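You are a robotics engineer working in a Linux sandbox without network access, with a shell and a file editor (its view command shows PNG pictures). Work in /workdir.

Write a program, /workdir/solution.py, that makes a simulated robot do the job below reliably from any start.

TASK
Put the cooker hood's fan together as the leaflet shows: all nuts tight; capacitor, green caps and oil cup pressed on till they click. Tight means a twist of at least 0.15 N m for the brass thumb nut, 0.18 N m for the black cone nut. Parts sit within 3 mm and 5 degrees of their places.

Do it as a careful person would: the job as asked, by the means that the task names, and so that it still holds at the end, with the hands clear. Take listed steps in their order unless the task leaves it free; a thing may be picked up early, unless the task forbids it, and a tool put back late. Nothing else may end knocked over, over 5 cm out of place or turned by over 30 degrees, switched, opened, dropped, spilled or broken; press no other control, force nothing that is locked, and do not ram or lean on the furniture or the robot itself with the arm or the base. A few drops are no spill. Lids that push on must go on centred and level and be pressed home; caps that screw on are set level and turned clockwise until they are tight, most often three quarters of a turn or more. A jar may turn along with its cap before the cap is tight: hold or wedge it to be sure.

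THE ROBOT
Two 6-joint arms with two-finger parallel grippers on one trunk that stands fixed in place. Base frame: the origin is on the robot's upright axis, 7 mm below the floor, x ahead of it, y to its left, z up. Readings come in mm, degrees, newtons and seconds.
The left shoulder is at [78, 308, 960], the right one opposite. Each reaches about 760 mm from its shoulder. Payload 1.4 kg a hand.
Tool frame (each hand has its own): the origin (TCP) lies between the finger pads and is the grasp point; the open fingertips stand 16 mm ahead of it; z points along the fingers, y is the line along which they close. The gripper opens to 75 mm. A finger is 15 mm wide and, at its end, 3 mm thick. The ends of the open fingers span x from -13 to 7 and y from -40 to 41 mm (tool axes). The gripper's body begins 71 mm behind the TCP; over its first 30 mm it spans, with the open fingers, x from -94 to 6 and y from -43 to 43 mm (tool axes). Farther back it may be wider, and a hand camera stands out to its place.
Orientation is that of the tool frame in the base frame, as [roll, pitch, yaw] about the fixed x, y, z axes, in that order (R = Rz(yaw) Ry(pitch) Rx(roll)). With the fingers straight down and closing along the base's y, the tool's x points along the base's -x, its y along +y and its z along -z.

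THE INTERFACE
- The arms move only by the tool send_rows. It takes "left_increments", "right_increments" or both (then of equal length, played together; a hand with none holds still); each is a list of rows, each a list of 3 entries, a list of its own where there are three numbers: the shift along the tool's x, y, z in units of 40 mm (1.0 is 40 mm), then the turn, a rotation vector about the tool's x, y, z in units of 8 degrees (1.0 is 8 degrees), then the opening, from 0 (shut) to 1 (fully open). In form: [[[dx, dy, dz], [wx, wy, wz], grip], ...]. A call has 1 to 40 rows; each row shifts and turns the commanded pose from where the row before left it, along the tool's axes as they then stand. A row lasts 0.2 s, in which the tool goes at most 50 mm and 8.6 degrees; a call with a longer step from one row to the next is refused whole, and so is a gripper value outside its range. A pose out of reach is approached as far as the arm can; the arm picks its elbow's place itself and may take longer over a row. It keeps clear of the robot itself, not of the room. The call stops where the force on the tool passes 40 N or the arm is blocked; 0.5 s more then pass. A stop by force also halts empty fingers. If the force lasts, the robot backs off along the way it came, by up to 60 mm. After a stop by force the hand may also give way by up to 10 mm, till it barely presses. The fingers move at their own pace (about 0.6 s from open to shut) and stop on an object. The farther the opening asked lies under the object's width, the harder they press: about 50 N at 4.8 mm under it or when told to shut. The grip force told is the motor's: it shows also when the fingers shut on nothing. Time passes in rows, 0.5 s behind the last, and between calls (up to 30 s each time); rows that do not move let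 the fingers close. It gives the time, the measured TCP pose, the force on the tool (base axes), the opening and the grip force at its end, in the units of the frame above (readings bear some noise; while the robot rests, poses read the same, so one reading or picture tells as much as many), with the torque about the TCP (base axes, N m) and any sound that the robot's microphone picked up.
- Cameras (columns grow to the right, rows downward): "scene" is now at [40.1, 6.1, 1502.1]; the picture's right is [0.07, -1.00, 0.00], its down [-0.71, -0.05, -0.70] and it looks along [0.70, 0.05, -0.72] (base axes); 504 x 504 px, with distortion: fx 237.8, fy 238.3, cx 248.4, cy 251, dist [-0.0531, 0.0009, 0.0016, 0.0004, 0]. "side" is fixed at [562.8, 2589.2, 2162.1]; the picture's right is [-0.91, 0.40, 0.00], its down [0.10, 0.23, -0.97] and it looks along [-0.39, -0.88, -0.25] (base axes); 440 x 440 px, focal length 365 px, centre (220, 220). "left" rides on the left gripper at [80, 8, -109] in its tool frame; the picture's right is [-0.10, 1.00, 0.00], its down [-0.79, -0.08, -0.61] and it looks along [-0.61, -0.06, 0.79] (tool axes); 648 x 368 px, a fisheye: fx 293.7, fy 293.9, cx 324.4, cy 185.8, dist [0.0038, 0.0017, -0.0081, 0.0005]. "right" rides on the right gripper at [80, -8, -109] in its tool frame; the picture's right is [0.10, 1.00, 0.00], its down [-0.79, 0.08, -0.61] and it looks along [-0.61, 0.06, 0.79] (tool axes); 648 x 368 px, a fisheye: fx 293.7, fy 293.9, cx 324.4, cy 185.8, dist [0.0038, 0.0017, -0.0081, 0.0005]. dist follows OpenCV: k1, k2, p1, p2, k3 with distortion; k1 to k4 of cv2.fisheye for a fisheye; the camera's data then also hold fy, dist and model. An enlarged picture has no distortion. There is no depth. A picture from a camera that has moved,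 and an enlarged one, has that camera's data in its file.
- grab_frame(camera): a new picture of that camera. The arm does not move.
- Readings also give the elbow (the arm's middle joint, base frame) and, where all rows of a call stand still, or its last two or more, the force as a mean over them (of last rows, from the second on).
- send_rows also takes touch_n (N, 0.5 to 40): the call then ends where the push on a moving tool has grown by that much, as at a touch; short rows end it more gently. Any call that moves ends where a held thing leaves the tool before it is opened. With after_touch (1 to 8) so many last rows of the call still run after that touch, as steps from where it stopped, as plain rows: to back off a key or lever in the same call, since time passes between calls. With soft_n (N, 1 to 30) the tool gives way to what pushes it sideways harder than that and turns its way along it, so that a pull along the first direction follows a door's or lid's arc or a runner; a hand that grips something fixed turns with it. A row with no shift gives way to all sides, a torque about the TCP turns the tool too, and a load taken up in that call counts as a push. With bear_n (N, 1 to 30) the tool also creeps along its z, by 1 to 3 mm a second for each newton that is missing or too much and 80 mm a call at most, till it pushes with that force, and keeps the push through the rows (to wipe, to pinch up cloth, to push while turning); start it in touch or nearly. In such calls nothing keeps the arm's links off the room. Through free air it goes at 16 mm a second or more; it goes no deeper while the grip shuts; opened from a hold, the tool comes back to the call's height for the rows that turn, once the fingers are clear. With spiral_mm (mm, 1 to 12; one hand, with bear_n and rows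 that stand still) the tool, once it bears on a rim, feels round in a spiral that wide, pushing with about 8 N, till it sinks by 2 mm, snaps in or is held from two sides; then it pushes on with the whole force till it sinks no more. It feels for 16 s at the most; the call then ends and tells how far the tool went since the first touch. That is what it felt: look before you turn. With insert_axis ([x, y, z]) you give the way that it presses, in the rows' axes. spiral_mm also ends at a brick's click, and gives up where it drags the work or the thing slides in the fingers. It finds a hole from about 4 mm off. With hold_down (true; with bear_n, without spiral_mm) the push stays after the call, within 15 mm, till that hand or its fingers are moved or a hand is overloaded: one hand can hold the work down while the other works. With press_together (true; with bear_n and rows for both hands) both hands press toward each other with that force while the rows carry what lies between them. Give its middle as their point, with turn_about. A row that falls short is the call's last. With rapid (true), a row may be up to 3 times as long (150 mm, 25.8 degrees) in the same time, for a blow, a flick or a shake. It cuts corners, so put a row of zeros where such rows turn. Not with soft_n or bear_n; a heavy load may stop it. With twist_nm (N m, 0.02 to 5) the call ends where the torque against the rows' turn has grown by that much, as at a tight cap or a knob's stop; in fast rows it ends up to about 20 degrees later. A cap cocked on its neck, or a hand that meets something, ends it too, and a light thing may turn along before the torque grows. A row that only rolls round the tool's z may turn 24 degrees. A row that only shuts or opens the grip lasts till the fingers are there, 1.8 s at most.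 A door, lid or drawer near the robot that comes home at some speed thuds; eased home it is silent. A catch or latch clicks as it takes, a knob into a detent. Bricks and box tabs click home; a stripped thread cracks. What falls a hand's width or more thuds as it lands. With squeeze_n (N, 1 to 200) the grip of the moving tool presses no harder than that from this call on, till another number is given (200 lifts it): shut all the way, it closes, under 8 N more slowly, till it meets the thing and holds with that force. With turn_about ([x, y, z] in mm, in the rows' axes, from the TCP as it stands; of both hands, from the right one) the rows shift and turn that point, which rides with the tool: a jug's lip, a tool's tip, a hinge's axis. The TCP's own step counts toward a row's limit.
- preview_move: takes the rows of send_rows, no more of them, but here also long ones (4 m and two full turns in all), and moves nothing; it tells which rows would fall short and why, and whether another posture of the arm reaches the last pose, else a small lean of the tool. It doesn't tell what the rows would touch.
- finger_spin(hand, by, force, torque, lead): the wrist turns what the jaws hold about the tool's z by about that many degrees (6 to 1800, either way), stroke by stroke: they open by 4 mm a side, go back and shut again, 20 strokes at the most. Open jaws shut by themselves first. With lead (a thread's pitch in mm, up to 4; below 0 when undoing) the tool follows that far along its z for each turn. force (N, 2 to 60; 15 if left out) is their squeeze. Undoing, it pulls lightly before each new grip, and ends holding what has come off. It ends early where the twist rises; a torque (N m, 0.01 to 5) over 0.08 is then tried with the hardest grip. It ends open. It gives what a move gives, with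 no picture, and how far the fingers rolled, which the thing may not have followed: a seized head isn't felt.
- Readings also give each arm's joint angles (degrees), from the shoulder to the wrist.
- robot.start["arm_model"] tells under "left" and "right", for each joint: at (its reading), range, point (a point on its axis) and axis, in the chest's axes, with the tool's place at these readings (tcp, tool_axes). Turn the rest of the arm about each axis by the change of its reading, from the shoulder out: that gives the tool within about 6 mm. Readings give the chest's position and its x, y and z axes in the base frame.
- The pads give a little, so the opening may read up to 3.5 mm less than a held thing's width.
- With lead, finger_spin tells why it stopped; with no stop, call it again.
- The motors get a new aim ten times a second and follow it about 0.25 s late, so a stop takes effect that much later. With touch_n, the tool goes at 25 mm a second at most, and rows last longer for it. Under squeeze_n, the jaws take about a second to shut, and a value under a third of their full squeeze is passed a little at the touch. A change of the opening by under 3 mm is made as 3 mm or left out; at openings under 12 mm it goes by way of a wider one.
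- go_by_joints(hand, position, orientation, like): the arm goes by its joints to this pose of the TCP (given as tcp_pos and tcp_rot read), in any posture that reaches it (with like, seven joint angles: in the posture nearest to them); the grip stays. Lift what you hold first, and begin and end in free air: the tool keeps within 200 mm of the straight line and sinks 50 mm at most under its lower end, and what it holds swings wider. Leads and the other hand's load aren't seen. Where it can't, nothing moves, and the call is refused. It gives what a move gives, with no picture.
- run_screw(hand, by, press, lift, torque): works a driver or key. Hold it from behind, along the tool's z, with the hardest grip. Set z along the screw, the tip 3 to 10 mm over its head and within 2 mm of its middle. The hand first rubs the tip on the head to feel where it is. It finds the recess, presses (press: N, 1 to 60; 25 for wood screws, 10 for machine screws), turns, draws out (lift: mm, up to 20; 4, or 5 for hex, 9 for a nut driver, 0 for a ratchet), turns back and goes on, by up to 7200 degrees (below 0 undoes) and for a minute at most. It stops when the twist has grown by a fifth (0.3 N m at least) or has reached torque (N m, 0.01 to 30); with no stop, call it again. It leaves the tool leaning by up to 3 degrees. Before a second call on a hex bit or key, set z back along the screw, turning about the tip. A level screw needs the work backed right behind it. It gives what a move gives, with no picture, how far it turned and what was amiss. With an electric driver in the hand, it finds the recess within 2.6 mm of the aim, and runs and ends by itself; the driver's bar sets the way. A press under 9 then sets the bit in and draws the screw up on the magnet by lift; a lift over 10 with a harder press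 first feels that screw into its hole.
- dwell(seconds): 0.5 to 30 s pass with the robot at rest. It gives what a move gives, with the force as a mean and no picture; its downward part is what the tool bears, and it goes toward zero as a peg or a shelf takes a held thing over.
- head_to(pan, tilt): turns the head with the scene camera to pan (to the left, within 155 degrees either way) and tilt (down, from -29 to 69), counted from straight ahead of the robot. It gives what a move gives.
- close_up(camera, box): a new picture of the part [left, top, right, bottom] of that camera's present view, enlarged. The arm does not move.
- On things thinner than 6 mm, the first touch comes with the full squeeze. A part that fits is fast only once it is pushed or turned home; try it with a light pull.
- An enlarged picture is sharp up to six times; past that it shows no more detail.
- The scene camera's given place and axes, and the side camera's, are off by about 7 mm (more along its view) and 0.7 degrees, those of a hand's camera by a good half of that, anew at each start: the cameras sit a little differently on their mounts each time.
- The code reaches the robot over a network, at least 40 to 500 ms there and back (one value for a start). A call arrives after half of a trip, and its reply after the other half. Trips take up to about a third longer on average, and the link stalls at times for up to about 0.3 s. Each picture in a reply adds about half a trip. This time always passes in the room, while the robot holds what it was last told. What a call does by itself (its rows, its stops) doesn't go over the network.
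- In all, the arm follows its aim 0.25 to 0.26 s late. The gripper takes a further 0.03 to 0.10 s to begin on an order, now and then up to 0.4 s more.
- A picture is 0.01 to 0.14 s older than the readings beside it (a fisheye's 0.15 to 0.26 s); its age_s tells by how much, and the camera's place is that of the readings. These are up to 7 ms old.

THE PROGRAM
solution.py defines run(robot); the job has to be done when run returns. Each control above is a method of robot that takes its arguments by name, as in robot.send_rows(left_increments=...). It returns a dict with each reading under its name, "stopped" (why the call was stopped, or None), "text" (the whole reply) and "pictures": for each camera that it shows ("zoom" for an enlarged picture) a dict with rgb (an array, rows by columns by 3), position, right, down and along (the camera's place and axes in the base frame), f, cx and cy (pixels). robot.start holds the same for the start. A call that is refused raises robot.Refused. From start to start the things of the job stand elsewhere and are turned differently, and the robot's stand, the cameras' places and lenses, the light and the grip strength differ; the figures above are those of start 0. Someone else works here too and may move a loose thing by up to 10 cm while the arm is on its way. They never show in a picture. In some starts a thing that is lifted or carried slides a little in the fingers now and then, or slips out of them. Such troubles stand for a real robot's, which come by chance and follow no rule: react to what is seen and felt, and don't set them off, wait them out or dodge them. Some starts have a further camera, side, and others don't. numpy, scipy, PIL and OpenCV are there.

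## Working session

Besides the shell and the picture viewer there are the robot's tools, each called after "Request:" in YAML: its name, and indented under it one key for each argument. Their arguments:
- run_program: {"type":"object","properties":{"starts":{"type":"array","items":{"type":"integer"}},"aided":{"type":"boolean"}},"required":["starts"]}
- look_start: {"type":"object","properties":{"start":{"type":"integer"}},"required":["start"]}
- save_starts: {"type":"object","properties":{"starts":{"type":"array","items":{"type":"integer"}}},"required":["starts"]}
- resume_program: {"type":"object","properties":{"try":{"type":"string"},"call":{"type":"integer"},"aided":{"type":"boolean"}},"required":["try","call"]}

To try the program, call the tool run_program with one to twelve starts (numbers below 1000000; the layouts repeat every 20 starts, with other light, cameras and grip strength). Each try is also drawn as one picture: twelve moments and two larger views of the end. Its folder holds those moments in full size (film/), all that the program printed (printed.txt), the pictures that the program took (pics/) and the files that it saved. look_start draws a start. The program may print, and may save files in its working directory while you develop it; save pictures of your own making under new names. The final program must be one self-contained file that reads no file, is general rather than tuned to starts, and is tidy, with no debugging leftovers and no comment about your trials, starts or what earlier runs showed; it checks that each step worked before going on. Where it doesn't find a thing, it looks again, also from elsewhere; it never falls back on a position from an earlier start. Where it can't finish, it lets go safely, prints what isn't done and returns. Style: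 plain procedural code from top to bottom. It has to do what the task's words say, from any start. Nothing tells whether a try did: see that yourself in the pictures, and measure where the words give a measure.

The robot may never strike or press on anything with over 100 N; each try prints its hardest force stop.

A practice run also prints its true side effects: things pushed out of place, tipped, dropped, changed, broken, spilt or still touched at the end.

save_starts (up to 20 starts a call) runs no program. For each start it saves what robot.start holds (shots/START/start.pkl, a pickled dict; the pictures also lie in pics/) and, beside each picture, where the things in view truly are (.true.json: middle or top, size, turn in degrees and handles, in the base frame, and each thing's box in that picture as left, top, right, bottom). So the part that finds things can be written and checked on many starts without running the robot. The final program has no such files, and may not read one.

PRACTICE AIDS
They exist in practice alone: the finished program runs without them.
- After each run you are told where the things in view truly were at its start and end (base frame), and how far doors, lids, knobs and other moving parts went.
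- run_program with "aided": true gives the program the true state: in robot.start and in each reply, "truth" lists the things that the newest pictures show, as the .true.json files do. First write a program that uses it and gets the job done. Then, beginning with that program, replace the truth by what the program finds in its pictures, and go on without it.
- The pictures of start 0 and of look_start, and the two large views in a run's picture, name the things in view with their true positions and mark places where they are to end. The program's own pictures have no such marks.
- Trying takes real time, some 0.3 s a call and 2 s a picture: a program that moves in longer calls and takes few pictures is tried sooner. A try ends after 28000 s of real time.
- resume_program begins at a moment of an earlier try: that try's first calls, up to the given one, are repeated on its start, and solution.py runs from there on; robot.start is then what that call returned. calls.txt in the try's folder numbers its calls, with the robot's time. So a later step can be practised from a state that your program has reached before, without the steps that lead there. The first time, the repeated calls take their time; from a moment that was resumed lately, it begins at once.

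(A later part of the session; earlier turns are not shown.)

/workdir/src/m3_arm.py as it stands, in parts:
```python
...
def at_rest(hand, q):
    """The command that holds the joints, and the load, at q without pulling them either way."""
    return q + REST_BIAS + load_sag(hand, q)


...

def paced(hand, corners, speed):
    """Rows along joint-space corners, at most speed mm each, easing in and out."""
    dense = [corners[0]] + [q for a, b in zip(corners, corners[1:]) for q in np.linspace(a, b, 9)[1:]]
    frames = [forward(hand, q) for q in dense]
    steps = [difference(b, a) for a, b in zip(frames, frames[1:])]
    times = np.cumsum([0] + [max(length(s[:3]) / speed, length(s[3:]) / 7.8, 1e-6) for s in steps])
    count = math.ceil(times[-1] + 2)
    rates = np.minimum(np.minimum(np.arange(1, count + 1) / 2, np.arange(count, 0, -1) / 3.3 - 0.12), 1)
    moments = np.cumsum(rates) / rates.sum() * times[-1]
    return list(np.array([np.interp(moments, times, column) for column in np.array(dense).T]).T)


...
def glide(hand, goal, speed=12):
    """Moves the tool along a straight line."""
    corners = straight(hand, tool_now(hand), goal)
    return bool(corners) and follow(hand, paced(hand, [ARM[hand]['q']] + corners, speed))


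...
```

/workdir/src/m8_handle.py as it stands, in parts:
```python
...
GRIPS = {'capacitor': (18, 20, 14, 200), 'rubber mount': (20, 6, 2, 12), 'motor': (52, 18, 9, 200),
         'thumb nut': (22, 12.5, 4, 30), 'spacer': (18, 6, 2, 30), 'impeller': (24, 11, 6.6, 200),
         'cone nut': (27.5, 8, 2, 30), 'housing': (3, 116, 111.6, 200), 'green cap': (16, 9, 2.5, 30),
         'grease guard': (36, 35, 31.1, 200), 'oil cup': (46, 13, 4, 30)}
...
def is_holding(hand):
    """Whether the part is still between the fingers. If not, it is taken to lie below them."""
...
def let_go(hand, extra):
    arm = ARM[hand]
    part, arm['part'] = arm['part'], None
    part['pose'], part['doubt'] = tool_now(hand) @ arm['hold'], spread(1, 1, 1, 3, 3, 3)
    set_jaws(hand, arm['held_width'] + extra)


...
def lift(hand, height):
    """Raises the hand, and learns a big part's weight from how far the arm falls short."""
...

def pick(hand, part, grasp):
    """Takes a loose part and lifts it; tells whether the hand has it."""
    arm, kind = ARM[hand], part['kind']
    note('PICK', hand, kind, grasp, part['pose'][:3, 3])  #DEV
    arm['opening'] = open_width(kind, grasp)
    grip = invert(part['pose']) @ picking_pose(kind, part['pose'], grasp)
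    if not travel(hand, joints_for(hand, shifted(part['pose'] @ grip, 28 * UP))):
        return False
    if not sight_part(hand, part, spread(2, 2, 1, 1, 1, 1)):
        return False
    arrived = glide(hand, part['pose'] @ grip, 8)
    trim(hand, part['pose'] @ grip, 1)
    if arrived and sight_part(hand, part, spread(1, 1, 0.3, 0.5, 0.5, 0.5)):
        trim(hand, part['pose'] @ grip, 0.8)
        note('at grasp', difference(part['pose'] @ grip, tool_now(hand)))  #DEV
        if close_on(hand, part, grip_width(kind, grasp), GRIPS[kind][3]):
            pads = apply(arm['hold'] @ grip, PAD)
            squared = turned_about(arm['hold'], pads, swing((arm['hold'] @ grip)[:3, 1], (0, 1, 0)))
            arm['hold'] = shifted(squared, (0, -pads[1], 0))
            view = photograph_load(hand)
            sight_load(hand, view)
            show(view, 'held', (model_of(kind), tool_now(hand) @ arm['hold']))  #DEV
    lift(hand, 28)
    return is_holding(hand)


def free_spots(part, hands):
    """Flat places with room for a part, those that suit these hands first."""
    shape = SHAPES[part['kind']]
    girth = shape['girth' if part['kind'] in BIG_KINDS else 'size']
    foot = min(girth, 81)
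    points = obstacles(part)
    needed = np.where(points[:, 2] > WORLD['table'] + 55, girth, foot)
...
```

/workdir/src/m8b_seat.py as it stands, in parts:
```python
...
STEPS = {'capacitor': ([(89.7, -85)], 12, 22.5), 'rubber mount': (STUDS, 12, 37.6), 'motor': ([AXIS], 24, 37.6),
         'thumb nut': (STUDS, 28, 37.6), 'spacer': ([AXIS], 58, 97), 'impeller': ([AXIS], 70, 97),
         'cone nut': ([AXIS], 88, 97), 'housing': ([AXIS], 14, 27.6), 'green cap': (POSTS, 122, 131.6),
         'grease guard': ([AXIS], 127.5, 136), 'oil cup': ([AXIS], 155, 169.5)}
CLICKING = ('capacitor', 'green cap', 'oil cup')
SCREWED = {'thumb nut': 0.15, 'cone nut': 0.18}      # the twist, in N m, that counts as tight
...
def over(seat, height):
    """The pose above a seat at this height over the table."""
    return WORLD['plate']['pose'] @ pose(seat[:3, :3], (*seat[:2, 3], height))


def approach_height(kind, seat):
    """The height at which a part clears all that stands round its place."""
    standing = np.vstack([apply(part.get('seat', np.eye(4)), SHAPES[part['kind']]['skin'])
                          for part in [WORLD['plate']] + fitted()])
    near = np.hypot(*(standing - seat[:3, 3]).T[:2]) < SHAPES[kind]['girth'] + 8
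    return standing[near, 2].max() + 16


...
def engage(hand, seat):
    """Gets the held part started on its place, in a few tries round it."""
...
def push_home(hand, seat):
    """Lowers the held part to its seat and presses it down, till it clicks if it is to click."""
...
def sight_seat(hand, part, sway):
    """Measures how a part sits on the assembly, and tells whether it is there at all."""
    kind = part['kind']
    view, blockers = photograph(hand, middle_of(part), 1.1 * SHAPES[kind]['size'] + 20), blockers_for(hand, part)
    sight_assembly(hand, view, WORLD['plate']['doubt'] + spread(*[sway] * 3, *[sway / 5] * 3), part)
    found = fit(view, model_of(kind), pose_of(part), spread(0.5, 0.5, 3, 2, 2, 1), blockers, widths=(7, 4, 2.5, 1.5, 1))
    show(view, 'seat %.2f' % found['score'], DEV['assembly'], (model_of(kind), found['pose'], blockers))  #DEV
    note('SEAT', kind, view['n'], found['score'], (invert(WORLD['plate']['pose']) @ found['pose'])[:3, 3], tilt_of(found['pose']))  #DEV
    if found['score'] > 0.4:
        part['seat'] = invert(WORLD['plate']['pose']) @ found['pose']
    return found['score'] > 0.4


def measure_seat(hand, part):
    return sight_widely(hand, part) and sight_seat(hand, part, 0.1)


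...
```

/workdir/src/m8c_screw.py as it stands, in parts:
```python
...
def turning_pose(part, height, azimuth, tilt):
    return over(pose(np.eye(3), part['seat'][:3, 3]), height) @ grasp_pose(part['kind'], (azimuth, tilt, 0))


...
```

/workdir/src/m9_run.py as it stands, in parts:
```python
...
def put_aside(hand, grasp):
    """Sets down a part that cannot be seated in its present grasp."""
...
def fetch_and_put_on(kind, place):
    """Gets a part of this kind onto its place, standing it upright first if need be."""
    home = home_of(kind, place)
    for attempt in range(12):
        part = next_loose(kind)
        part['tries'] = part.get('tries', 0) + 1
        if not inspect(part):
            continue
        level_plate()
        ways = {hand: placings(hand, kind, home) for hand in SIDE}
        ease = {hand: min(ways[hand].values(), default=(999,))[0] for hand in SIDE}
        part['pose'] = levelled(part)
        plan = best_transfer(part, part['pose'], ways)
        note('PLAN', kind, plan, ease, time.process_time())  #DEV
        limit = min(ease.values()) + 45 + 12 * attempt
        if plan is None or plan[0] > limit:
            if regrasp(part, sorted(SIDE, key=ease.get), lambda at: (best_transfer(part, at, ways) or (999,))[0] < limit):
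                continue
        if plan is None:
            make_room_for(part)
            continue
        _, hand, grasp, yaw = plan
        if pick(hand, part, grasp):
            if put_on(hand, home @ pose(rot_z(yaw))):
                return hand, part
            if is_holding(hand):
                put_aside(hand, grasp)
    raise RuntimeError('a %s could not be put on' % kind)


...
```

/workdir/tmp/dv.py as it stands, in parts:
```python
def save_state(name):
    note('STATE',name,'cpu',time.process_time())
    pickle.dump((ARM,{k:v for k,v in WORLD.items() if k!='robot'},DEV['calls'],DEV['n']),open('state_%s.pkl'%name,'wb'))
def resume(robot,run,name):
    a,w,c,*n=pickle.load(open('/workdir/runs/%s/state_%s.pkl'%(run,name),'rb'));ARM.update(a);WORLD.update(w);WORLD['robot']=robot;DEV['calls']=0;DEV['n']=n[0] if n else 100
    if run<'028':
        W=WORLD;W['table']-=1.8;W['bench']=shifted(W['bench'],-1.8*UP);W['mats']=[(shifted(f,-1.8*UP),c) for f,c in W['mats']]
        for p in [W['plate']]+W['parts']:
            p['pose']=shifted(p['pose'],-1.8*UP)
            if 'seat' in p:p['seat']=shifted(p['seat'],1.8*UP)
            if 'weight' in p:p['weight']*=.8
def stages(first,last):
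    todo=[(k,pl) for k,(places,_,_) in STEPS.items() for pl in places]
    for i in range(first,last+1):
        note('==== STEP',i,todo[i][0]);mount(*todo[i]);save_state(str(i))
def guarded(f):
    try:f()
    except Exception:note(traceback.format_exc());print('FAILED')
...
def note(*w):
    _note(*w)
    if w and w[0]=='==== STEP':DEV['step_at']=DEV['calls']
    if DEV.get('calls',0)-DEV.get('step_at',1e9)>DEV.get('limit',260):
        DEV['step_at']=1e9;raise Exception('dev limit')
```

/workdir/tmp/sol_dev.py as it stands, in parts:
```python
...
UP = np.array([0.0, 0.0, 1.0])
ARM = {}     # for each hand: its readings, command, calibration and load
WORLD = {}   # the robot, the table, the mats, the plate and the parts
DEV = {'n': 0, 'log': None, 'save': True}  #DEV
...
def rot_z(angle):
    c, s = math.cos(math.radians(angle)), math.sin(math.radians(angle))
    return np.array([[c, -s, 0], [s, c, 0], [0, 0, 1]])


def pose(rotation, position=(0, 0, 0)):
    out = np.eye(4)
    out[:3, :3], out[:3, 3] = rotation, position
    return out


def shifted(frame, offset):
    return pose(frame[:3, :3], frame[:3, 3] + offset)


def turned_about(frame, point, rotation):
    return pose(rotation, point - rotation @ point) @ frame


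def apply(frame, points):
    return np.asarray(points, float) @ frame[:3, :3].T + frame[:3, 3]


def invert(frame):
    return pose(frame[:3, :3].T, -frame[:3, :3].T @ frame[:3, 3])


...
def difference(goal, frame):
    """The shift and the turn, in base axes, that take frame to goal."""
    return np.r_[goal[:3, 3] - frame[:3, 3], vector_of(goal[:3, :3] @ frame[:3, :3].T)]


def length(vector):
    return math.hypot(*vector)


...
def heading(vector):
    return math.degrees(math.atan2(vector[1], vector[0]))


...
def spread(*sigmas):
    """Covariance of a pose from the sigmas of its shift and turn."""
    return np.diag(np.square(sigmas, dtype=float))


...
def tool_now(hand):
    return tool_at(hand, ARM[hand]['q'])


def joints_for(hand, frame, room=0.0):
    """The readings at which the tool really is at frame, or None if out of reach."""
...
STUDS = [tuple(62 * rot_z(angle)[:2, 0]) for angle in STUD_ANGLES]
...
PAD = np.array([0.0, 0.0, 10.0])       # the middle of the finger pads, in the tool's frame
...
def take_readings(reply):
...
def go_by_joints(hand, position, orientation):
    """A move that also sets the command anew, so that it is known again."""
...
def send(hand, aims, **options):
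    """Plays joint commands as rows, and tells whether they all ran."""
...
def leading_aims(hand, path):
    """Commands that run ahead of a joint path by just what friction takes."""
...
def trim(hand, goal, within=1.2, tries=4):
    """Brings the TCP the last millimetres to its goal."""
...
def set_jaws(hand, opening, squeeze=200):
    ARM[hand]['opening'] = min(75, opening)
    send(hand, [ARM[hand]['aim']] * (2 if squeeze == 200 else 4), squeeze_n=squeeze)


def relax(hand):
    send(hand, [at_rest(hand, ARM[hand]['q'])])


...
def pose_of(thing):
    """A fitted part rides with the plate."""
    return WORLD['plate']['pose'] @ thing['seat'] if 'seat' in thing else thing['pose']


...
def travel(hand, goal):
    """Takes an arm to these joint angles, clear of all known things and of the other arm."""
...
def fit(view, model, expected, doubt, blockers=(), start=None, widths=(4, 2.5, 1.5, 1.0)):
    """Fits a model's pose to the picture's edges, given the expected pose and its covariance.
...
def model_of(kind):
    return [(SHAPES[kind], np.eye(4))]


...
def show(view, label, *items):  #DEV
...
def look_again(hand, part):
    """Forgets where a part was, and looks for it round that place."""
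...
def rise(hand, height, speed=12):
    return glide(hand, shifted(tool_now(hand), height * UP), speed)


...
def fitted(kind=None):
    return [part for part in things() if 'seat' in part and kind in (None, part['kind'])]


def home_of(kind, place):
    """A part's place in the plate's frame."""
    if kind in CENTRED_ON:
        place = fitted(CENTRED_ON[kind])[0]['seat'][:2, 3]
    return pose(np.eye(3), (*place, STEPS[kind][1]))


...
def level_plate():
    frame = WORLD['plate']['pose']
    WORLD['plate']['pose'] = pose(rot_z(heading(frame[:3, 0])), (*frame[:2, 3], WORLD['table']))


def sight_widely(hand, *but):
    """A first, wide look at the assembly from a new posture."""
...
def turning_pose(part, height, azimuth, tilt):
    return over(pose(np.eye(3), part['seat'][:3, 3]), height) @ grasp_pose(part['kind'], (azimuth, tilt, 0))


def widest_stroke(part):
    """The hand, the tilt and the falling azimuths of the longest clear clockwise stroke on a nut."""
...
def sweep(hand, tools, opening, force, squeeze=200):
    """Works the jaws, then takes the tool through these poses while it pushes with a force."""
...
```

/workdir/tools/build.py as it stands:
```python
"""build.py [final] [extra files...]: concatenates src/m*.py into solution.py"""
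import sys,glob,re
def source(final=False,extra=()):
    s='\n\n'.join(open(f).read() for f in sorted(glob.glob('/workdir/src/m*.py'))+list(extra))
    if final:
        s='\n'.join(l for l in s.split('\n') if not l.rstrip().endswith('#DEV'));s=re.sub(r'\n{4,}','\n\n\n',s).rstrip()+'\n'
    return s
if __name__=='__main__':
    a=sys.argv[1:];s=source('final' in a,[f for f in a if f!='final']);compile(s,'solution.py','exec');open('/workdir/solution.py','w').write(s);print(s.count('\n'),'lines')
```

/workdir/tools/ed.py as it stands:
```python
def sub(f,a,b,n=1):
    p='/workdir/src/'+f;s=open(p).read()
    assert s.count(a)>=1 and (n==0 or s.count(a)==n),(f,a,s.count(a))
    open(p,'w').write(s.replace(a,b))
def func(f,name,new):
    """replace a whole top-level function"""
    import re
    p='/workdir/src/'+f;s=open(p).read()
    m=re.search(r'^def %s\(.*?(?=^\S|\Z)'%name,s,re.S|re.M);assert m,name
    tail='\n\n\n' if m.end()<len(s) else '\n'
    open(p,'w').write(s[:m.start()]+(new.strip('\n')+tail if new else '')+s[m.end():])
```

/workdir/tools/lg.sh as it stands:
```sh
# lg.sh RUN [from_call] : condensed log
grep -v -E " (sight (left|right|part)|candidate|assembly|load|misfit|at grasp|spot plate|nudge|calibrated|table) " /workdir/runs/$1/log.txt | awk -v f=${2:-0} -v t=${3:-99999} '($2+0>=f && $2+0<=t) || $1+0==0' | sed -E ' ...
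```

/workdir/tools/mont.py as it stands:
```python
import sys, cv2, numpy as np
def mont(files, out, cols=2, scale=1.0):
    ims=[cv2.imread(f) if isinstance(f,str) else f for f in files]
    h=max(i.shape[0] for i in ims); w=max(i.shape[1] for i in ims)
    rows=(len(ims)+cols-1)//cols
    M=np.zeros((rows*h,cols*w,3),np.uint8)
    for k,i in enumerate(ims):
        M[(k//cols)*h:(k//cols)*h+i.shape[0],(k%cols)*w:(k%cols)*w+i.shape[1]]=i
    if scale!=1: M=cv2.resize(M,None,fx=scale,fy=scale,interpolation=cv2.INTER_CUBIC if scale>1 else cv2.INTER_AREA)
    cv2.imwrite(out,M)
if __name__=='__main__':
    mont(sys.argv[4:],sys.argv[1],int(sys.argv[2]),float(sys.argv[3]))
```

Request:
resume_program:
  try: "026_start0"
  call: 612

```text
start 0: the program ran to its end; ended at 1375 s after 125 calls; force stops 0; side effects: none; picture: runs/030_start0/film.png
truly, at the start (base frame, mm): fan back plate middle [544.0, 72.0, 812.0], turned -88.0 degrees; fan motor middle [473.0, -179.0, 794.0], turned -84.0 degrees; rubber mount middle [342.0, 222.0, 753.0], turned -1.0 degrees; rubber mount middle [308.0, 516.0, 753.0], turned 102.0 degrees; rubber mount middle [396.0, 344.0, 763.0], turned 98.0 degrees; white shaft spacer middle [420.0, -320.0, 763.0], turned -28.0 degrees; fan impeller middle [618.0, -148.0, 778.0], turned 107.0 degrees; fan housing middle [526.0, 424.0, 818.0], turned -84.0 degrees; grease guard middle [686.0, -360.0, 778.0], turned -135.0 degrees; brass thumb nut middle [357.0, 481.0, 766.0], turned -172.0 degrees; brass thumb nut middle [444.0, 562.0, 756.0], turned -107.0 degrees; brass thumb nut middle [380.0, 442.0, 766.0], turned 92.0 degrees; black cone nut middle [416.0, -430.0, 767.0], turned -109.0 degrees; green push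 cap middle [408.0, 195.0, 755.0], turned 5.0 degrees; green push cap middle [638.0, 298.0, 766.0], turned -145.0 degrees; green push cap middle [320.0, 377.0, 756.0], turned 121.0 degrees
truly, at the end (base frame, mm): fan back plate middle [459.0, 41.0, 812.0], turned -84.0 degrees; fan motor middle [474.0, 42.0, 808.0], turned -84.0 degrees; rubber mount middle [423.0, 90.0, 765.0], turned -28.0 degrees; rubber mount middle [520.0, 46.0, 765.0], turned 75.0 degrees; rubber mount middle [433.0, -16.0, 765.0], turned 55.0 degrees; white shaft spacer middle [420.0, -320.0, 763.0], turned -28.0 degrees; fan impeller middle [618.0, -148.0, 778.0], turned 107.0 degrees; fan housing middle [526.0, 424.0, 818.0], turned -84.0 degrees; grease guard middle [686.0, -360.0, 778.0], turned -135.0 degrees; brass thumb nut middle [520.0, 47.0, 790.0], turned 148.0 degrees; brass thumb nut middle [434.0, -16.0, 784.0], turned 135.0 degrees; brass thumb nut middle [422.0, 91.0, 790.0], turned -48.0 degrees; black cone nut middle [416.0, -430.0, 767.0], turned -109.0 degrees; green push cap middle [408.0, 195.0, 755.0], turned 5.0 degrees; green push cap middle [638.0, 298.0, 766.0], turned -145.0 degrees; green push cap middle [320.0, 377.0, 756.0], turned 121.0 degrees
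```

```bash
cd /workdir; sh tools/lg.sh 030_start0
```

```text
 950 0 STROKE [-0.6 61.28 35.46] left 21 472 392
 950 0 STROKE [-53.45 -30.71 34.92] left 21 432 312
 950 0 STROKE [52.86 -31.47 36.05] right 21 584 432
 966 4 SEAT thumb nut 203 0.63 [53.67 -30.77 35.01] 1.86
 970 6 SEAT thumb nut 204 0.6 [53.65 -30.76 34.39] 1.55
 979 9 TURN 0 10 21.0 [-0.35 3.41 3.71] [2.5 -0.54 0.86 -0.44 -1.01 -1.01] T [0.04 0. 0.07] F [-5.3 -3.4 1.2] lag 1.85
 994 12 TURN 1 10 22.0 [-2.84 1.95 1.17] [-0.26 -0.34 -0.2 -0.38 -0.35 -0.66] T [0.07 -0.03 0.07] F [-4.4 -4. 2.1] lag 1.65
1008 15 TURN 2 10 22.1 [-1.98 2.87 1.39] [-0.37 -0.38 0.34 -0.48 -0.42 -0.63] T [0.05 -0.01 0.05] F [-4. -2.9 0.8] lag 1.64
1023 18 TURN 3 10 21.0 [-1.82 2.96 0.77] [0.61 -0.23 0.34 -0.47 -0.48 -0.9 ] T [-0.06 0.02 0.07] F [-3.6 -4.1 1. ] lag 1.86
1029 20 SEAT thumb nut 205 0.61 [53.49 -31.23 32.33] 1.68
1039 24 TURN 4 10 22.4 [-1.87 1.83 -0.29] [-0.08 -1.19 0.74 -1.05 -0.02 -0.75] T [0. 0.04 0.07] F [-3.7 -2.5 0.7] lag 1.66
1055 28 TURN 5 10 22.1 [-1.2 1.69 -0.46] [-0.72 -1.06 0.77 -0.87 -0.24 -0.78] T [-0.07 0. 0.11] F [-3.8 -2.4 1.6] lag 1.76
1071 33 TURN 6 10 21.0 [-0.64 2.73 -0.55] [0.38 -1.19 0.28 -0.77 -0.35 -0.87] T [-0.05 0.05 0.04] F [-2.7 -2.6 0.1] lag 1.77
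1085 36 TURN 7 10 22.1 [-1.21 3. -0.28] [-0.3 -1.17 -0.02 -0.97 -0.05 -0.93] T [-0.02 0.02 0.09] F [-2.3 -2.1 0.4] lag 1.87
1091 38 SEAT thumb nut 206 0.62 [53.07 -31.62 30.26] 1.41
1103 43 TURN 8 10 22.1 [0.3 2.68 -1.71] [0.79 -1.45 -2.56 -0.94 -0.08 -0.88] T [0.01 0.02 0.08] F [-4.7 -3.2 2.3] lag 1.71
1117 46 TURN 9 10 21.1 [-0.29 3.2 -1.02] [1.06 -1.54 0.94 -0.84 -0.17 -0.91] T [-0.09 0.03 0.1 ] F [-3.3 -2.5 0.3] lag 1.71
1133 51 TURN 10 10 21.1 [1.13 2.59 -0.12] [3.97 -1.48 0.37 -1. -0.47 -0.99] T [-0.1 0.02 0.04] F [-4.8 -2.7 1.5] lag 1.61
1149 55 TURN 11 10 22.3 [-0.29 3.75 -0.81] [0.29 -1.26 -0.96 -0.96 -0.11 -0.63] T [0.04 0. 0.05] F [-2.6 -3.7 0.4] lag 1.51
1154 57 SEAT thumb nut 207 0.62 [53.07 -31.75 28.62] 1.54
1163 59 TURN 12 10 22.3 [-0.3 2.35 -0.9 ] [0.81 -1. 1.68 -1.07 0.13 -0.72] T [-0.12 0.06 0.06] F [-2.1 -1.9 -1. ] lag 1.57
1181 65 TURN 13 10 21.0 [0.51 2.41 -1.69] [0.21 -0.96 -0.05 -0.92 0.21 -0.59] T [-0.09 0.02 0.09] F [-3.1 -2.3 0.6] lag 1.47
1198 70 TURN 14 10 21.2 [0.58 5.32 -1.1 ] [4.56 -0.99 0. -0.72 -0.87 -1.52] T [-0.01 0.02 0.18] F [-3.6 -2.1 2.4] lag 2.18
1204 72 SEAT thumb nut 208 0.61 [52.39 -32.12 27.27] 1.92
1214 74 TURN 15 15 21.0 [0.21 4.7 -0.32] [-0.62 -0.89 -1.52 -1.11 0.12 -0.52] T [-0.01 -0.01 0.05] F [-2. -1.7 1.1] lag 1.49
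1220 76 SEAT thumb nut 209 0.62 [52.47 -32.31 27.17] 1.68
1230 79 TURN 16 15 21.2 [0.27 4.91 -0.63] [-1.91 -0.75 0.04 -1.33 0.69 -0.29] T [0.04 -0.04 0.08] F [-2.9 -2.6 0.3] lag 1.32
1236 81 SEAT thumb nut 210 0.62 [52.67 -32.13 27.46] 1.99
1244 84 REPLY right ['stopped in row 15 (right hand): the held thing left the tool; the commanded pose is now the measured one']
1245 85 TURN 17 15 0.0 [1.03 4.41 -1.7 ] [-12.05 -10.68 -8.19 -2.35 5.02 -61.86] T [-0.01 0.02 0.01] F [0.7 -0.1 0.3] lag -0.0
1253 87 SEAT thumb nut 211 0.61 [52.73 -32.34 27.33] 1.99
1262 90 TURN 18 20 21.5 [-1.74 0.74 1.41] [-1.82 -1.25 0.67 -0.57 0.22 -0.41] T [0.02 -0.03 0.05] F [-2.8 -3.6 0.3] lag 1.39
1268 92 SEAT thumb nut 212 0.6 [52.12 -32.79 26.89] 2.39
1277 95 TURN 19 20 21.5 [-0.84 1.77 -0.53] [-2.34 -0.08 0.29 -0.23 0.12 -0.55] T [0. 0.01 0.12] F [-3.5 -2.8 -0.2] lag 1.67
1283 97 SEAT thumb nut 213 0.6 [51.89 -32.85 26.77] 2.33
1290 98 TURN 20 20 21.5 [-0.2 1.84 -0.03] [-2.29 -0.14 0. -0.12 0.48 -0.33] T [0.01 -0.03 0.07] F [-3. -3. 1.2] lag 1.39
1296 100 SEAT thumb nut 214 0.61 [51.54 -33.1 26.46] 2.38
1305 102 TURN 21 20 21.5 [-0.34 2.05 0.03] [-2.62 0.29 -0.48 -0.36 0.53 -0.32] T [0.01 -0.01 0.06] F [-2.3 -3. 1.5] lag 1.46
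1311 104 SEAT thumb nut 215 0.6 [51.46 -33.15 26.41] 2.41
1322 109 TURN 22 20 21.6 [-0.42 1.94 -0.35] [-2.52 0.55 1.52 -0.26 0.5 -0.15] T [0. 0. 0.07] F [-2.8 -3. 0.6] lag 1.29
1328 111 SEAT thumb nut 216 0.61 [51.52 -33.08 26.48] 2.46
1337 113 TURN 23 20 21.6 [0.64 2.08 -0.27] [-1.99 0.55 -0.86 -0.25 0.18 -0.25] T [0.07 0.01 0.11] F [-2.4 -4.4 0.8] lag 1.39
1343 115 SEAT thumb nut 217 0.61 [51.48 -33.1 26.41] 2.38
1352 118 TURN 24 20 21.6 [0.27 2.71 -0.71] [-2.77 0.72 0.69 -0.38 0.61 -0.24] T [0.04 0.01 0.13] F [-2.9 -4.2 0.7] lag 1.42
1358 120 SEAT thumb nut 218 0.61 [51.58 -33.08 26.53] 2.53
1366 122 TURN 25 20 21.6 [0.35 2.39 -0.22] [-2.56 0.2 -0.37 -0.47 0.36 -0.38] T [0. -0.01 0.07] F [-2.7 -2.8 0.6] lag 1.53
1372 124 SEAT thumb nut 219 0.62 [51.57 -32.98 26.6 ] 2.51
```

```bash
cd /workdir && python3 tools/mont.py /tmp/a.jpg 3 0.9 runs/030_start0/v{204,208,218}.jpg; sed -n '675,682p' runs/030_start0/calls.txt;  wc -l runs/030_start0/calls.txt
```

```text
675 1173.2 s send_rows
676 1174.4 s send_rows
677 1181.2 s send_rows
678 1187.3 s send_rows
679 1189.0 s send_rows
680 1190.3 s send_rows
681 1191.5 s send_rows
682 1198.1 s send_rows
737 runs/030_start0/calls.txt
```

View /tmp/a.jpg

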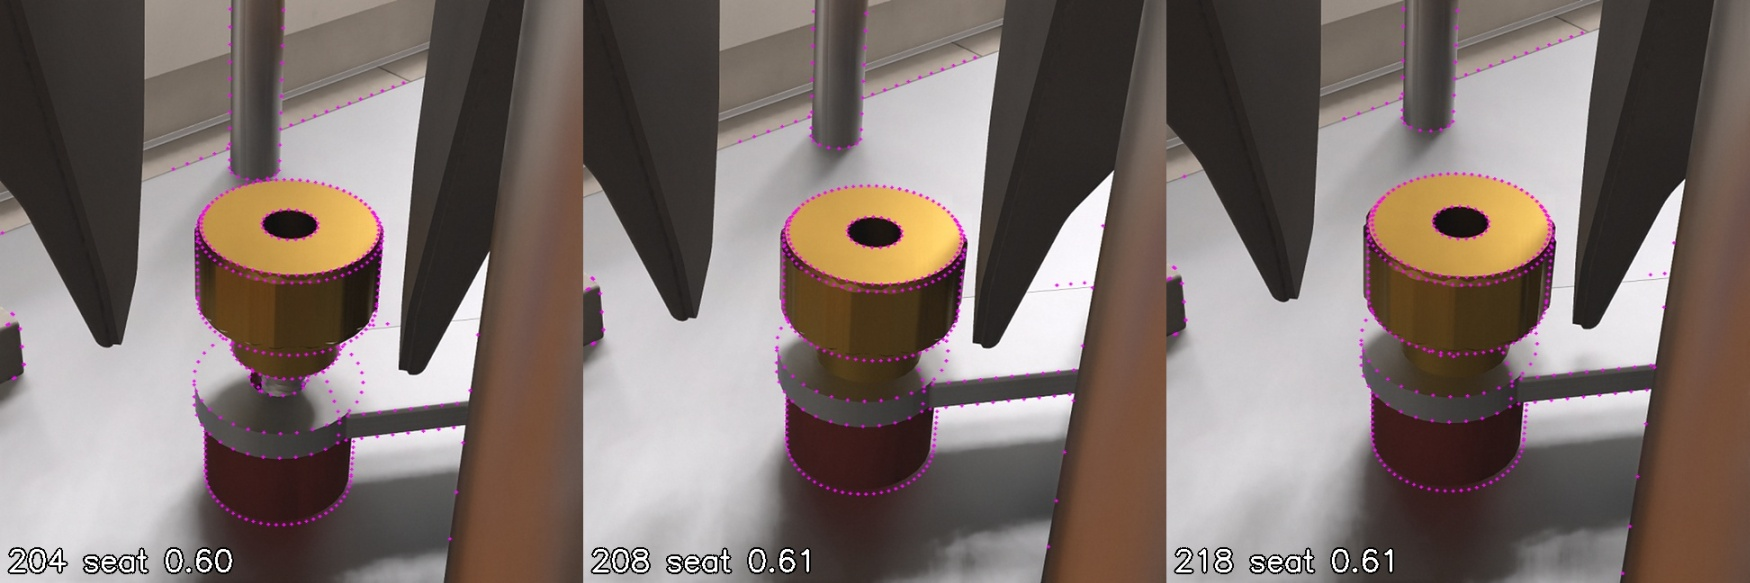

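```bash
cd /workdir && cat > tmp/x.py <<'EOF'
def run(robot):
    def f():
        resume(robot,'026_start0','7');level_plate();take_readings(robot.start)
        part=fitted('thumb nut')[2];part['seat']=home_of('thumb nut',STUDS[2]);hand,tilt,az=widest_stroke(part);arm=ARM[hand];z=28
        for p in fitted('thumb nut'):p['home']=False
        arm['opening']=34;go_by_joints(hand,*arm['read']);sight_widely(hand,part)
        for sq,step,n in ((15,6,24),(30,2,12),(200,1.5,16)):
            trim(hand,turning_pose(part,z,az[0],tilt),.8);set_jaws(hand,0,sq);relax(hand);note('closed',sq,arm['width'],arm['torque'])
            t0=tool_now(hand);c=apply(t0,PAD);q0=arm['q']
            path=[joints_for(hand,turned_about(t0,c,rot_z(-step*(i+1))),-5) for i in range(n)]
            for i,(q,aim) in enumerate(zip(path,leading_aims(hand,path))):
                send(hand,[aim]);e=difference(tool_now(hand),t0)
                note('T',step*(i+1),'w',arm['width'],e[:3],e[5],'T',arm['torque'],'F',arm['force'],'lag',(arm['aim']-arm['q'])[5])
            a=az[0]-step*n
            sweep(hand,[turning_pose(part,z,b,tilt) for b in np.linspace(a,az[0],12)],34,0*UP);relax(hand);sight_widely(hand,part)
        rise(hand,30)
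    guarded(f)
EOF
python3 tools/build.py tmp/dv.py tmp/x.py
```

```text
2276 lines
```

Request:
resume_program:
  try: "030_start0"
  call: 681

```text
start 0: the program ran to its end; ended at 1285 s after 78 calls; force stops 0; side effects: none; picture: runs/031_start0/film.png
truly, at the start (base frame, mm): fan back plate middle [544.0, 72.0, 812.0], turned -88.0 degrees; fan motor middle [473.0, -179.0, 794.0], turned -84.0 degrees; rubber mount middle [342.0, 222.0, 753.0], turned -1.0 degrees; rubber mount middle [308.0, 516.0, 753.0], turned 102.0 degrees; rubber mount middle [396.0, 344.0, 763.0], turned 98.0 degrees; white shaft spacer middle [420.0, -320.0, 763.0], turned -28.0 degrees; fan impeller middle [618.0, -148.0, 778.0], turned 107.0 degrees; fan housing middle [526.0, 424.0, 818.0], turned -84.0 degrees; grease guard middle [686.0, -360.0, 778.0], turned -135.0 degrees; brass thumb nut middle [357.0, 481.0, 766.0], turned -172.0 degrees; brass thumb nut middle [444.0, 562.0, 756.0], turned -107.0 degrees; brass thumb nut middle [380.0, 442.0, 766.0], turned 92.0 degrees; black cone nut middle [416.0, -430.0, 767.0], turned -109.0 degrees; green push cap middle [408.0, 195.0, 755.0], turned 5.0 degrees; green push cap middle [638.0, 298.0, 766.0], turned -145.0 degrees; green push cap middle [320.0, 377.0, 756.0], turned 121.0 degrees
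truly, at the end (base frame, mm): fan back plate middle [459.0, 41.0, 812.0], turned -84.0 degrees; fan motor middle [474.0, 42.0, 808.0], turned -84.0 degrees; rubber mount middle [423.0, 90.0, 765.0], turned -28.0 degrees; rubber mount middle [520.0, 47.0, 765.0], turned 75.0 degrees; rubber mount middle [433.0, -16.0, 765.0], turned 55.0 degrees; white shaft spacer middle [420.0, -320.0, 763.0], turned -28.0 degrees; fan impeller middle [618.0, -148.0, 778.0], turned 107.0 degrees; fan housing middle [526.0, 424.0, 818.0], turned -84.0 degrees; grease guard middle [686.0, -360.0, 778.0], turned -135.0 degrees; brass thumb nut middle [520.0, 47.0, 790.0], turned 148.0 degrees; brass thumb nut middle [434.0, -16.0, 784.0], turned 138.0 degrees; brass thumb nut middle [422.0, 91.0, 790.0], turned -48.0 degrees; black cone nut middle [416.0, -430.0, 767.0], turned -109.0 degrees; green push cap middle [408.0, 195.0, 755.0], turned 5.0 degrees; green push cap middle [638.0, 298.0, 766.0], turned -145.0 degrees; green push cap middle [320.0, 377.0, 756.0], turned 121.0 degrees
```

```bash
cd /workdir; sed -E 's/ +/ /g; s/\[ /[/g' runs/031_start0/log.txt | grep -v nudge | cut -d' ' -f3-
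```

```text
assembly 202 0.74 [-0.06 0.47 0.77 -0.02 0.43 0.07]
closed 15 22.3 [-0.03 -0.04 0.02]
T 6 w 22.3 [0.16 -0.72 -0.02] -4.83 T [-0.03 0. 0.05] F [4.5 3.1 -0.4] lag 2.21
T 12 w 22.3 [-0.15 -1.04 0.01] -10.97 T [-0.04 -0.03 0.04] F [4.3 2.9 -0.9] lag 2.1
T 18 w 22.2 [-0.4 -1.54 0.02] -17.45 T [-0.02 0.02 0.06] F [4.5 1.3 0. ] lag 1.7
T 24 w 22.3 [-0.9 -2.02 -0.19] -23.13 T [0. 0.03 0.07] F [4.2 3. -0.6] lag 2.15
T 30 w 22.3 [-1.13 -2.47 -0.22] -29.2 T [0.03 0.03 0.04] F [5.2 2.4 -0.6] lag 2.06
T 36 w 22.2 [-1.58 -2.34 0. ] -35.03 T [0.02 0.06 0.09] F [5.5 1.8 -0.9] lag 2.15
T 42 w 22.2 [-1.93 -2.47 -0. ] -41.33 T [0.05 0.04 0.06] F [4.8 2.6 -0.6] lag 1.78
T 48 w 22.2 [-2.57 -2.55 -0.28] -46.99 T [0.02 0.02 0.06] F [4. 2.5 -1.2] lag 2.14
T 54 w 22.2 [-2.86 -2.49 -0.31] -52.92 T [0.02 0.03 0.08] F [4.6 2.2 -1.3] lag 2.21
T 60 w 22.2 [-3.32 -2.48 -0.37] -59.0 T [-0.08 0.16 0.03] F [4.3 1.8 -0.6] lag 2.1
T 66 w 22.2 [-3.7 -2.34 -0.35] -64.79 T [-0.05 0.03 0.11] F [3.4 2.6 -0.3] lag 2.3
T 72 w 22.2 [-4.1 -2.25 -0.52] -70.96 T [0.04 0.14 0.1 ] F [3.2 1.1 -0.8] lag 2.11
T 78 w 22.2 [-4.51 -2.04 -0.51] -76.8 T [-0.02 0.08 0.1 ] F [4.9 3. 0.6] lag 2.25
T 84 w 22.1 [-4.74 -1.74 -0.46] -82.6 T [0.02 0.13 0.13] F [3.8 2.1 -1.7] lag 2.42
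T 90 w 21.7 [-4.15 -0.61 -0.18] -89.05 T [-0.02 0.05 0.04] F [2.5 2.5 -2.4] lag 1.94
T 96 w 21.1 [-4.84 -0.92 -0.25] -94.88 T [0.02 0.21 0.12] F [5.1 2.1 -0.4] lag 2.14
T 102 w 21.1 [-5. -0.66 -0.33] -100.31 T [0.05 0.09 0.16] F [2.4 0.5 -1.3] lag 2.71
T 108 w 21.1 [-5.2 -0.39 -0.23] -106.25 T [0.02 0.06 0.23] F [-0.2 -2.3 -1. ] lag 2.77
T 114 w 21.3 [-5.84 0.19 -0.23] -111.81 T [0.1 0.06 0.28] F [-2.6 -3.6 0. ] lag 3.16
T 120 w 21.8 [-5.59 0.9 -0.14] -117.81 T [0.06 -0.02 0.2 ] F [-3.1 -3.8 0. ] lag 3.18
T 126 w 22.1 [-5.36 1.22 -0.25] -124.6 T [0.1 0. 0.22] F [-3.1 -3.8 0.6] lag 2.45
T 132 w 22.2 [-5.86 1.31 -0.5 ] -130.09 T [0.09 0.03 0.16] F [-2. -3.9 0. ] lag 2.96
T 138 w 22.2 [-5.35 1.85 -0.43] -136.65 T [0.12 0.03 0.1 ] F [-3.1 -4.2 0.4] lag 2.44
T 144 w 21.8 [-4.83 2.1 -0.46] -142.88 T [0.14 -0.02 0.09] F [-3.4 -3.6 -0.4] lag 2.29
assembly 203 0.74 [0.48 -0.34 0.75 -0.03 0.38 -0.04]
closed 30 21.9 [-0.02 0.01 -0.01]
T 2 w 21.9 [0.23 -0.01 0.14] -0.95 T [-0.04 -0.01 0.18] F [5.6 3.7 -0.6] lag 2.02
T 4 w 21.8 [0.53 -0.69 0.22] -2.91 T [-0.01 -0.02 0.16] F [4.9 2.6 0.4] lag 2.15
T 6 w 21.7 [0.18 -0.58 0.15] -5.36 T [0. -0.01 0.12] F [4.6 1.8 0. ] lag 1.69
T 8 w 21.6 [0.34 -0.81 0.15] -7.07 T [-0.04 -0.05 0.11] F [5.2 3.6 0.2] lag 2.04
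T 10 w 21.4 [-0.3 -0.25 0.13] -9.31 T [-0.09 0.03 0.06] F [4.3 3.5 0.1] lag 1.69
T 12 w 21.2 [-0.97 0.21 0.02] -11.15 T [-0.01 0. 0.08] F [4.1 3.3 0.5] lag 1.84
T 14 w 20.9 [-0.99 0.3 0.03] -13.78 T [-0.04 0.01 0.02] F [4.4 2.2 0.7] lag 1.2
T 16 w 20.8 [-1.27 0.58 0. ] -15.35 T [-0.03 -0.08 0.11] F [4.5 3.2 -0.5] lag 1.66
T 18 w 20.7 [-1.6 0.63 -0.07] -16.78 T [-0.09 -0.04 0.24] F [4.9 3.8 -0.3] lag 2.23
T 20 w 20.6 [-1.63 0.5 -0.11] -18.3 T [-0.13 -0.05 0.25] F [4.7 4.1 0.3] lag 2.81
T 22 w 20.6 [-1.85 0.64 -0.08] -20.1 T [-0.09 0.13 0.34] F [5.1 2.8 -0.1] lag 2.97
T 24 w 20.6 [-1.85 0.66 -0.11] -22.05 T [-0.04 -0.01 0.33] F [5.3 2.8 0.4] lag 3.06
assembly 204 0.75 [-1.25 1.27 0.68 -0.13 0.45 0.1 ]
closed 200 21.8 [0.02 0.03 0.04]
T 1.5 w 21.8 [-0.83 0.98 -0.24] -0.07 T [-0.1 0.12 0.38] F [5.9 4.6 1. ] lag 2.19
T 3.0 w 21.8 [-0.24 0.29 -0.1 ] -1.14 T [-0.19 0.05 0.33] F [5. 3.5 -0.9] lag 2.79
T 4.5 w 21.8 [-0.08 -0.06 -0.11] -2.67 T [-0.09 0. 0.35] F [5.9 2.6 0.2] lag 2.8
T 6.0 w 21.7 [-0.17 -0.05 -0.1 ] -4.34 T [-0.07 0.01 0.33] F [5.2 3.7 -0.6] lag 2.6
T 7.5 w 21.7 [-0.5 0.07 -0.15] -5.89 T [-0.11 0.06 0.29] F [5.8 3.6 0. ] lag 2.51
T 9.0 w 21.6 [-0.66 0.2 -0.2 ] -7.49 T [-0.08 0.01 0.23] F [5.5 3.2 -0.2] lag 2.42
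T 10.5 w 21.5 [-0.72 0.02 -0.22] -9.09 T [-0.07 -0.01 0.2 ] F [5.2 3.6 -0.3] lag 2.34
T 12.0 w 21.4 [-1.03 0.21 -0.16] -10.74 T [-0.04 0.02 0.22] F [5.4 3.5 -0.3] lag 2.16
T 13.5 w 21.4 [-1.02 0.3 -0.21] -12.07 T [0.09 -0.11 0.15] F [4.6 2.7 -0.5] lag 2.38
T 15.0 w 21.2 [-1.32 0.45 -0.41] -13.81 T [0.08 -0.12 0.09] F [3.8 2.1 -1.3] lag 2.11
T 16.5 w 21.0 [-1.61 0.59 -0.41] -15.65 T [-0.04 -0.02 0.07] F [4.2 3. -0.1] lag 1.74
T 18.0 w 20.9 [-1.85 0.94 -0.39] -17.17 T [0.08 -0.1 0.06] F [4.2 2.9 0.4] lag 1.67
T 19.5 w 20.7 [-1.96 1.09 -0.36] -18.86 T [0.1 -0.13 -0.04] F [4.7 3. -0.7] lag 1.49
T 21.0 w 20.5 [-2.04 1.11 -0.13] -20.24 T [-0.04 0.09 0.12] F [4.9 2.8 -0.8] lag 1.63
T 22.5 w 20.5 [-1.93 0.94 -0.14] -21.11 T [0.01 -0.1 0.25] F [4.2 3. 0. ] lag 2.37
T 24.0 w 20.4 [-2.4 1.33 -0.25] -22.25 T [-0.07 0.08 0.32] F [4.7 3.1 -0.4] lag 2.69
assembly 205 0.74 [1.07 -0.99 0.53 -0.05 0.36 -0.12]
```

```bash
cd /workdir
cd tools && python3 - <<'EOF'
from ed import *
func('m8c_screw.py','sweep','''def sweep(hand, tools, opening, turn, **options):
    """Works the jaws, then takes the tool through these poses by so many degrees a row."""
    arm = ARM[hand]
    arm['opening'] = opening
    corners = [q for q in (joints_for(hand, tool, -5) for tool in tools[1:]) if q is not None]
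    path = paced(hand, [arm['q']] + corners, 40, turn)
    aims = leading_aims(hand, path)
    return send(hand, [arm['aim']] * 2 + aims + [aims[-1], at_rest(hand, path[-1])], squeeze_n=200, **options)


def screw_down(part):
    """Turns a nut clockwise, stroke by stroke, till it is down and twice in a row stops the hand by its twist."""
    kind = part['kind']
    width, home = GRIPS[kind][0], STEPS[kind][1]
    hand, tilt, azimuths = widest_stroke(part)
    note('STROKE', hand, tilt, azimuths[0], azimuths[-1])  #DEV
    arm, height, allowance, stops = ARM[hand], part['seat'][2, 3], np.zeros(3), 0
    arm['opening'] = width + 12
    above = joints_for(hand, turning_pose(part, height + 20, azimuths[0], tilt), -5)
    if above is None or not (travel(hand, above) and measure_seat(hand, part)):
        return False
    glide(hand, turning_pose(part, height, azimuths[0], tilt), 8)
    turns = (azimuths[0] - azimuths[-1]) / 360
    for stroke in range(int(14 / turns)):
        if stops or stroke % 4 == 0:
            if not sight_seat(hand, part, 1):
                break
            height = max(part['seat'][2, 3], home)
            stops *= is_home(part)
        if stops == 2:
            break
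        tools = [turning_pose(part, max(height + (azimuth - azimuths[0]) / 360, home), azimuth, tilt)
                 for azimuth in azimuths]
        trim(hand, tools[0], 1.8)
        sweep(hand, tools, 0, 2.5 if stops else 7.8, twist_nm=1.45 * SCREWED[kind])
        note('TURN', stroke, arm['width'], difference(tools[-1], tool_now(hand)), arm['torque'], WORLD['stop'])  #DEV
        stops = stops + 1 if 'twist' in WORLD['stop'] and arm['width'] > width - 4 else 0
        reached = min(range(len(tools)), key=lambda i: abs(difference(tools[i], tool_now(hand))[5]))
        height = max(height - turns * reached / len(tools), home)
        back = [turning_pose(part, height, azimuth, tilt) for azimuth in azimuths[max(reached, 1)::-1]]
        sweep(hand, [shifted(tool, allowance * i / len(back)) for i, tool in enumerate(back, 1)], width + 12, 7.8)
        allowance = np.clip(allowance + 0.6 * difference(back[-1], tool_now(hand))[:3], -5, 5)
        note('back', difference(back[-1], tool_now(hand)))  #DEV
    rise(hand, 25)
    return stops == 2''')
sub('m3_arm.py','''def paced(hand, corners, speed):
    """Rows along joint-space corners, at most speed mm each, easing in and out."""''','''def paced(hand, corners, speed, turn=7.8):
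    """Rows along joint-space corners, of at most speed mm and turn degrees each, easing in and out."""''')
sub('m3_arm.py',"length(s[3:]) / 7.8, 1e-6)","length(s[3:]) / turn, 1e-6)")
sub('m3_arm.py',"        odd = [","        WORLD['stop'] = reply['stopped'] or ''\n        odd = [")
sub('m8c_screw.py',"return over(pose(np.eye(3), part['seat'][:3, 3]), height)","return over(pose(np.eye(3), part['goal'][:3, 3]), height)")
# pick = take_hold + lift
sub('m8_handle.py','''def pick(hand, part, grasp):
    """Takes a loose part and lifts it; tells whether the hand has it."""''','''def take_hold(hand, part, grasp):
    """Grips a part where it lies; tells whether the hand has it."""''')
sub('m8_handle.py','''            show(view, 'held', (model_of(kind), tool_now(hand) @ arm['hold']))  #DEV
    lift(hand, 28)
    return is_holding(hand)
''','''            show(view, 'held', (model_of(kind), tool_now(hand) @ arm['hold']))  #DEV
            return True
    rise(hand, 28)
    return False


def pick(hand, part, grasp):
    if take_hold(hand, part, grasp):
        lift(hand, 28)
    return is_holding(hand)
''')
sub('m8b_seat.py',"""    found = fit(view, model_of(kind), pose_of(part), spread(0.5, 0.5, 3, 2, 2, 1), blockers, widths=(7, 4, 2.5, 1.5, 1))
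""","""    expected = over(part['goal'], part['seat'][2, 3])
    found = fit(view, model_of(kind), expected, spread(0.3, 0.3, 3, 2, 2, 1), blockers, widths=(7, 4, 2.5, 1.5, 1))
""")
func('m8b_seat.py','put_on','''def is_centred(part):
    error = difference(part['seat'], part['goal'])
    return length(error[:2]) < 2 and length(error[3:]) < 4


def is_home(part):
    return is_centred(part) and part['seat'][2, 3] - part['goal'][2, 3] < 1.6


def leave_on(hand, seat):
    """Presses the held part home, unless it is to be screwed, and lets go of it."""
    part, clicks = ARM[hand]['part'], WORLD['clicks']
    if part['kind'] in SCREWED:
        relax(hand)
    else:
        push_home(hand, seat)
    let_go(hand, 18 if part['kind'] == 'housing' else 9)
    proud = max((part['pose'] - WORLD['plate']['pose'] @ seat)[2, 3], 0)
    part.update(goal=seat, seat=shifted(seat, proud * UP), home=False, clicked=WORLD['clicks'] > clicks)
    rise(hand, 25)


def put_on(hand, seat):
    """Carries the held part to its seat, puts it on and lets go; tells whether it went on."""
    height = approach_height(ARM[hand]['part']['kind'], seat)
    save_state('held%d' % DEV['calls'])  #DEV
    above = joints_for(hand, over(seat, height) @ invert(ARM[hand]['hold']), -3)
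    if above is None or not (travel(hand, above) and is_holding(hand) and sight_widely(hand) and engage(hand, seat)):
        return False
    leave_on(hand, seat)
    return True''')
sub('m9_run.py',"                return hand, part\n","                return hand, part, grasp\n")
func('m9_run.py','mount','''def refit(hand, part, grasp):
    """Takes hold of a part that does not sit right, to press it again or to put it on anew."""
    only_press = part['kind'] in CLICKING and is_centred(part)
    part['pose'] = WORLD['plate']['pose'] @ part.pop('seat')
    if only_press and take_hold(hand, part, grasp):
        leave_on(hand, part['goal'])
    elif pick(hand, part, grasp) and not put_on(hand, part['goal']) and is_holding(hand):
        put_aside(hand, grasp)


def secure(hand, part, grasp):
    """Checks a part that was put on, and sees to it that it is home and fast; tells whether it is."""
    kind = part['kind']
    for _ in range(3):
        if 'seat' not in part or not measure_seat(hand, part):
            break
        if kind in SCREWED and is_centred(part):
            if screw_down(part):
                return True
            hand = widest_stroke(part)[0]
        elif is_home(part) and (part['clicked'] or kind not in CLICKING):
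            return True
        else:
            refit(hand, part, grasp)
    return False


def mount(kind, place):
    """One step of the leaflet."""
    for _ in range(4):
        hand, part, grasp = fetch_and_put_on(kind, place)
        if secure(hand, part, grasp):
            part.update(home=True, seat=shifted(part['goal'], (part['seat'] - part['goal'])[:3, 3] * (0.5, 0.5, 0)))
            return
        note('NOT SECURED', kind)  #DEV
        if 'seat' in part:
            look_again(hand, part)
    raise RuntimeError('a %s does not sit as it should' % kind)''')
s=open('/workdir/tmp/dv.py').read()
s=s.replace("if 'seat' in p:p['seat']=shifted(p['seat'],1.8*UP)","if 'seat' in p:p['seat']=p['goal']=shifted(p['seat'],1.8*UP)").replace("DEV.get('limit',260)","DEV.get('limit',330)")
open('/workdir/tmp/dv.py','w').write(s)
EOF
cd .. && cat > tmp/x.py <<'EOF'
def run(robot):
    def f():
        resume(robot,'026_start0','7');level_plate();nuts=fitted('thumb nut')
        for p in fitted():p['seat']=pose(rot_z(heading(p['seat'][:3,0])),(*p['seat'][:2,3],p['seat'][2,3] if p['kind']=='thumb nut' else STEPS[p['kind']][1]))
        for p,s in zip(nuts,STUDS):p['home']=False;p['goal']=home_of('thumb nut',s)
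        for p in nuts:note('SCREWED',screw_down(p));p['home']=True;p['seat']=p['goal']
        save_state('7');stages(8,16)
    guarded(f)
EOF
python3 tools/build.py tmp/dv.py tmp/x.py; grep -h -o "stopped[^']*" runs/01[78]*/printed.txt runs/01[78]*/log.txt 2>/dev/null | sort | uniq -c | head -5
```

```text
2361 lines
```

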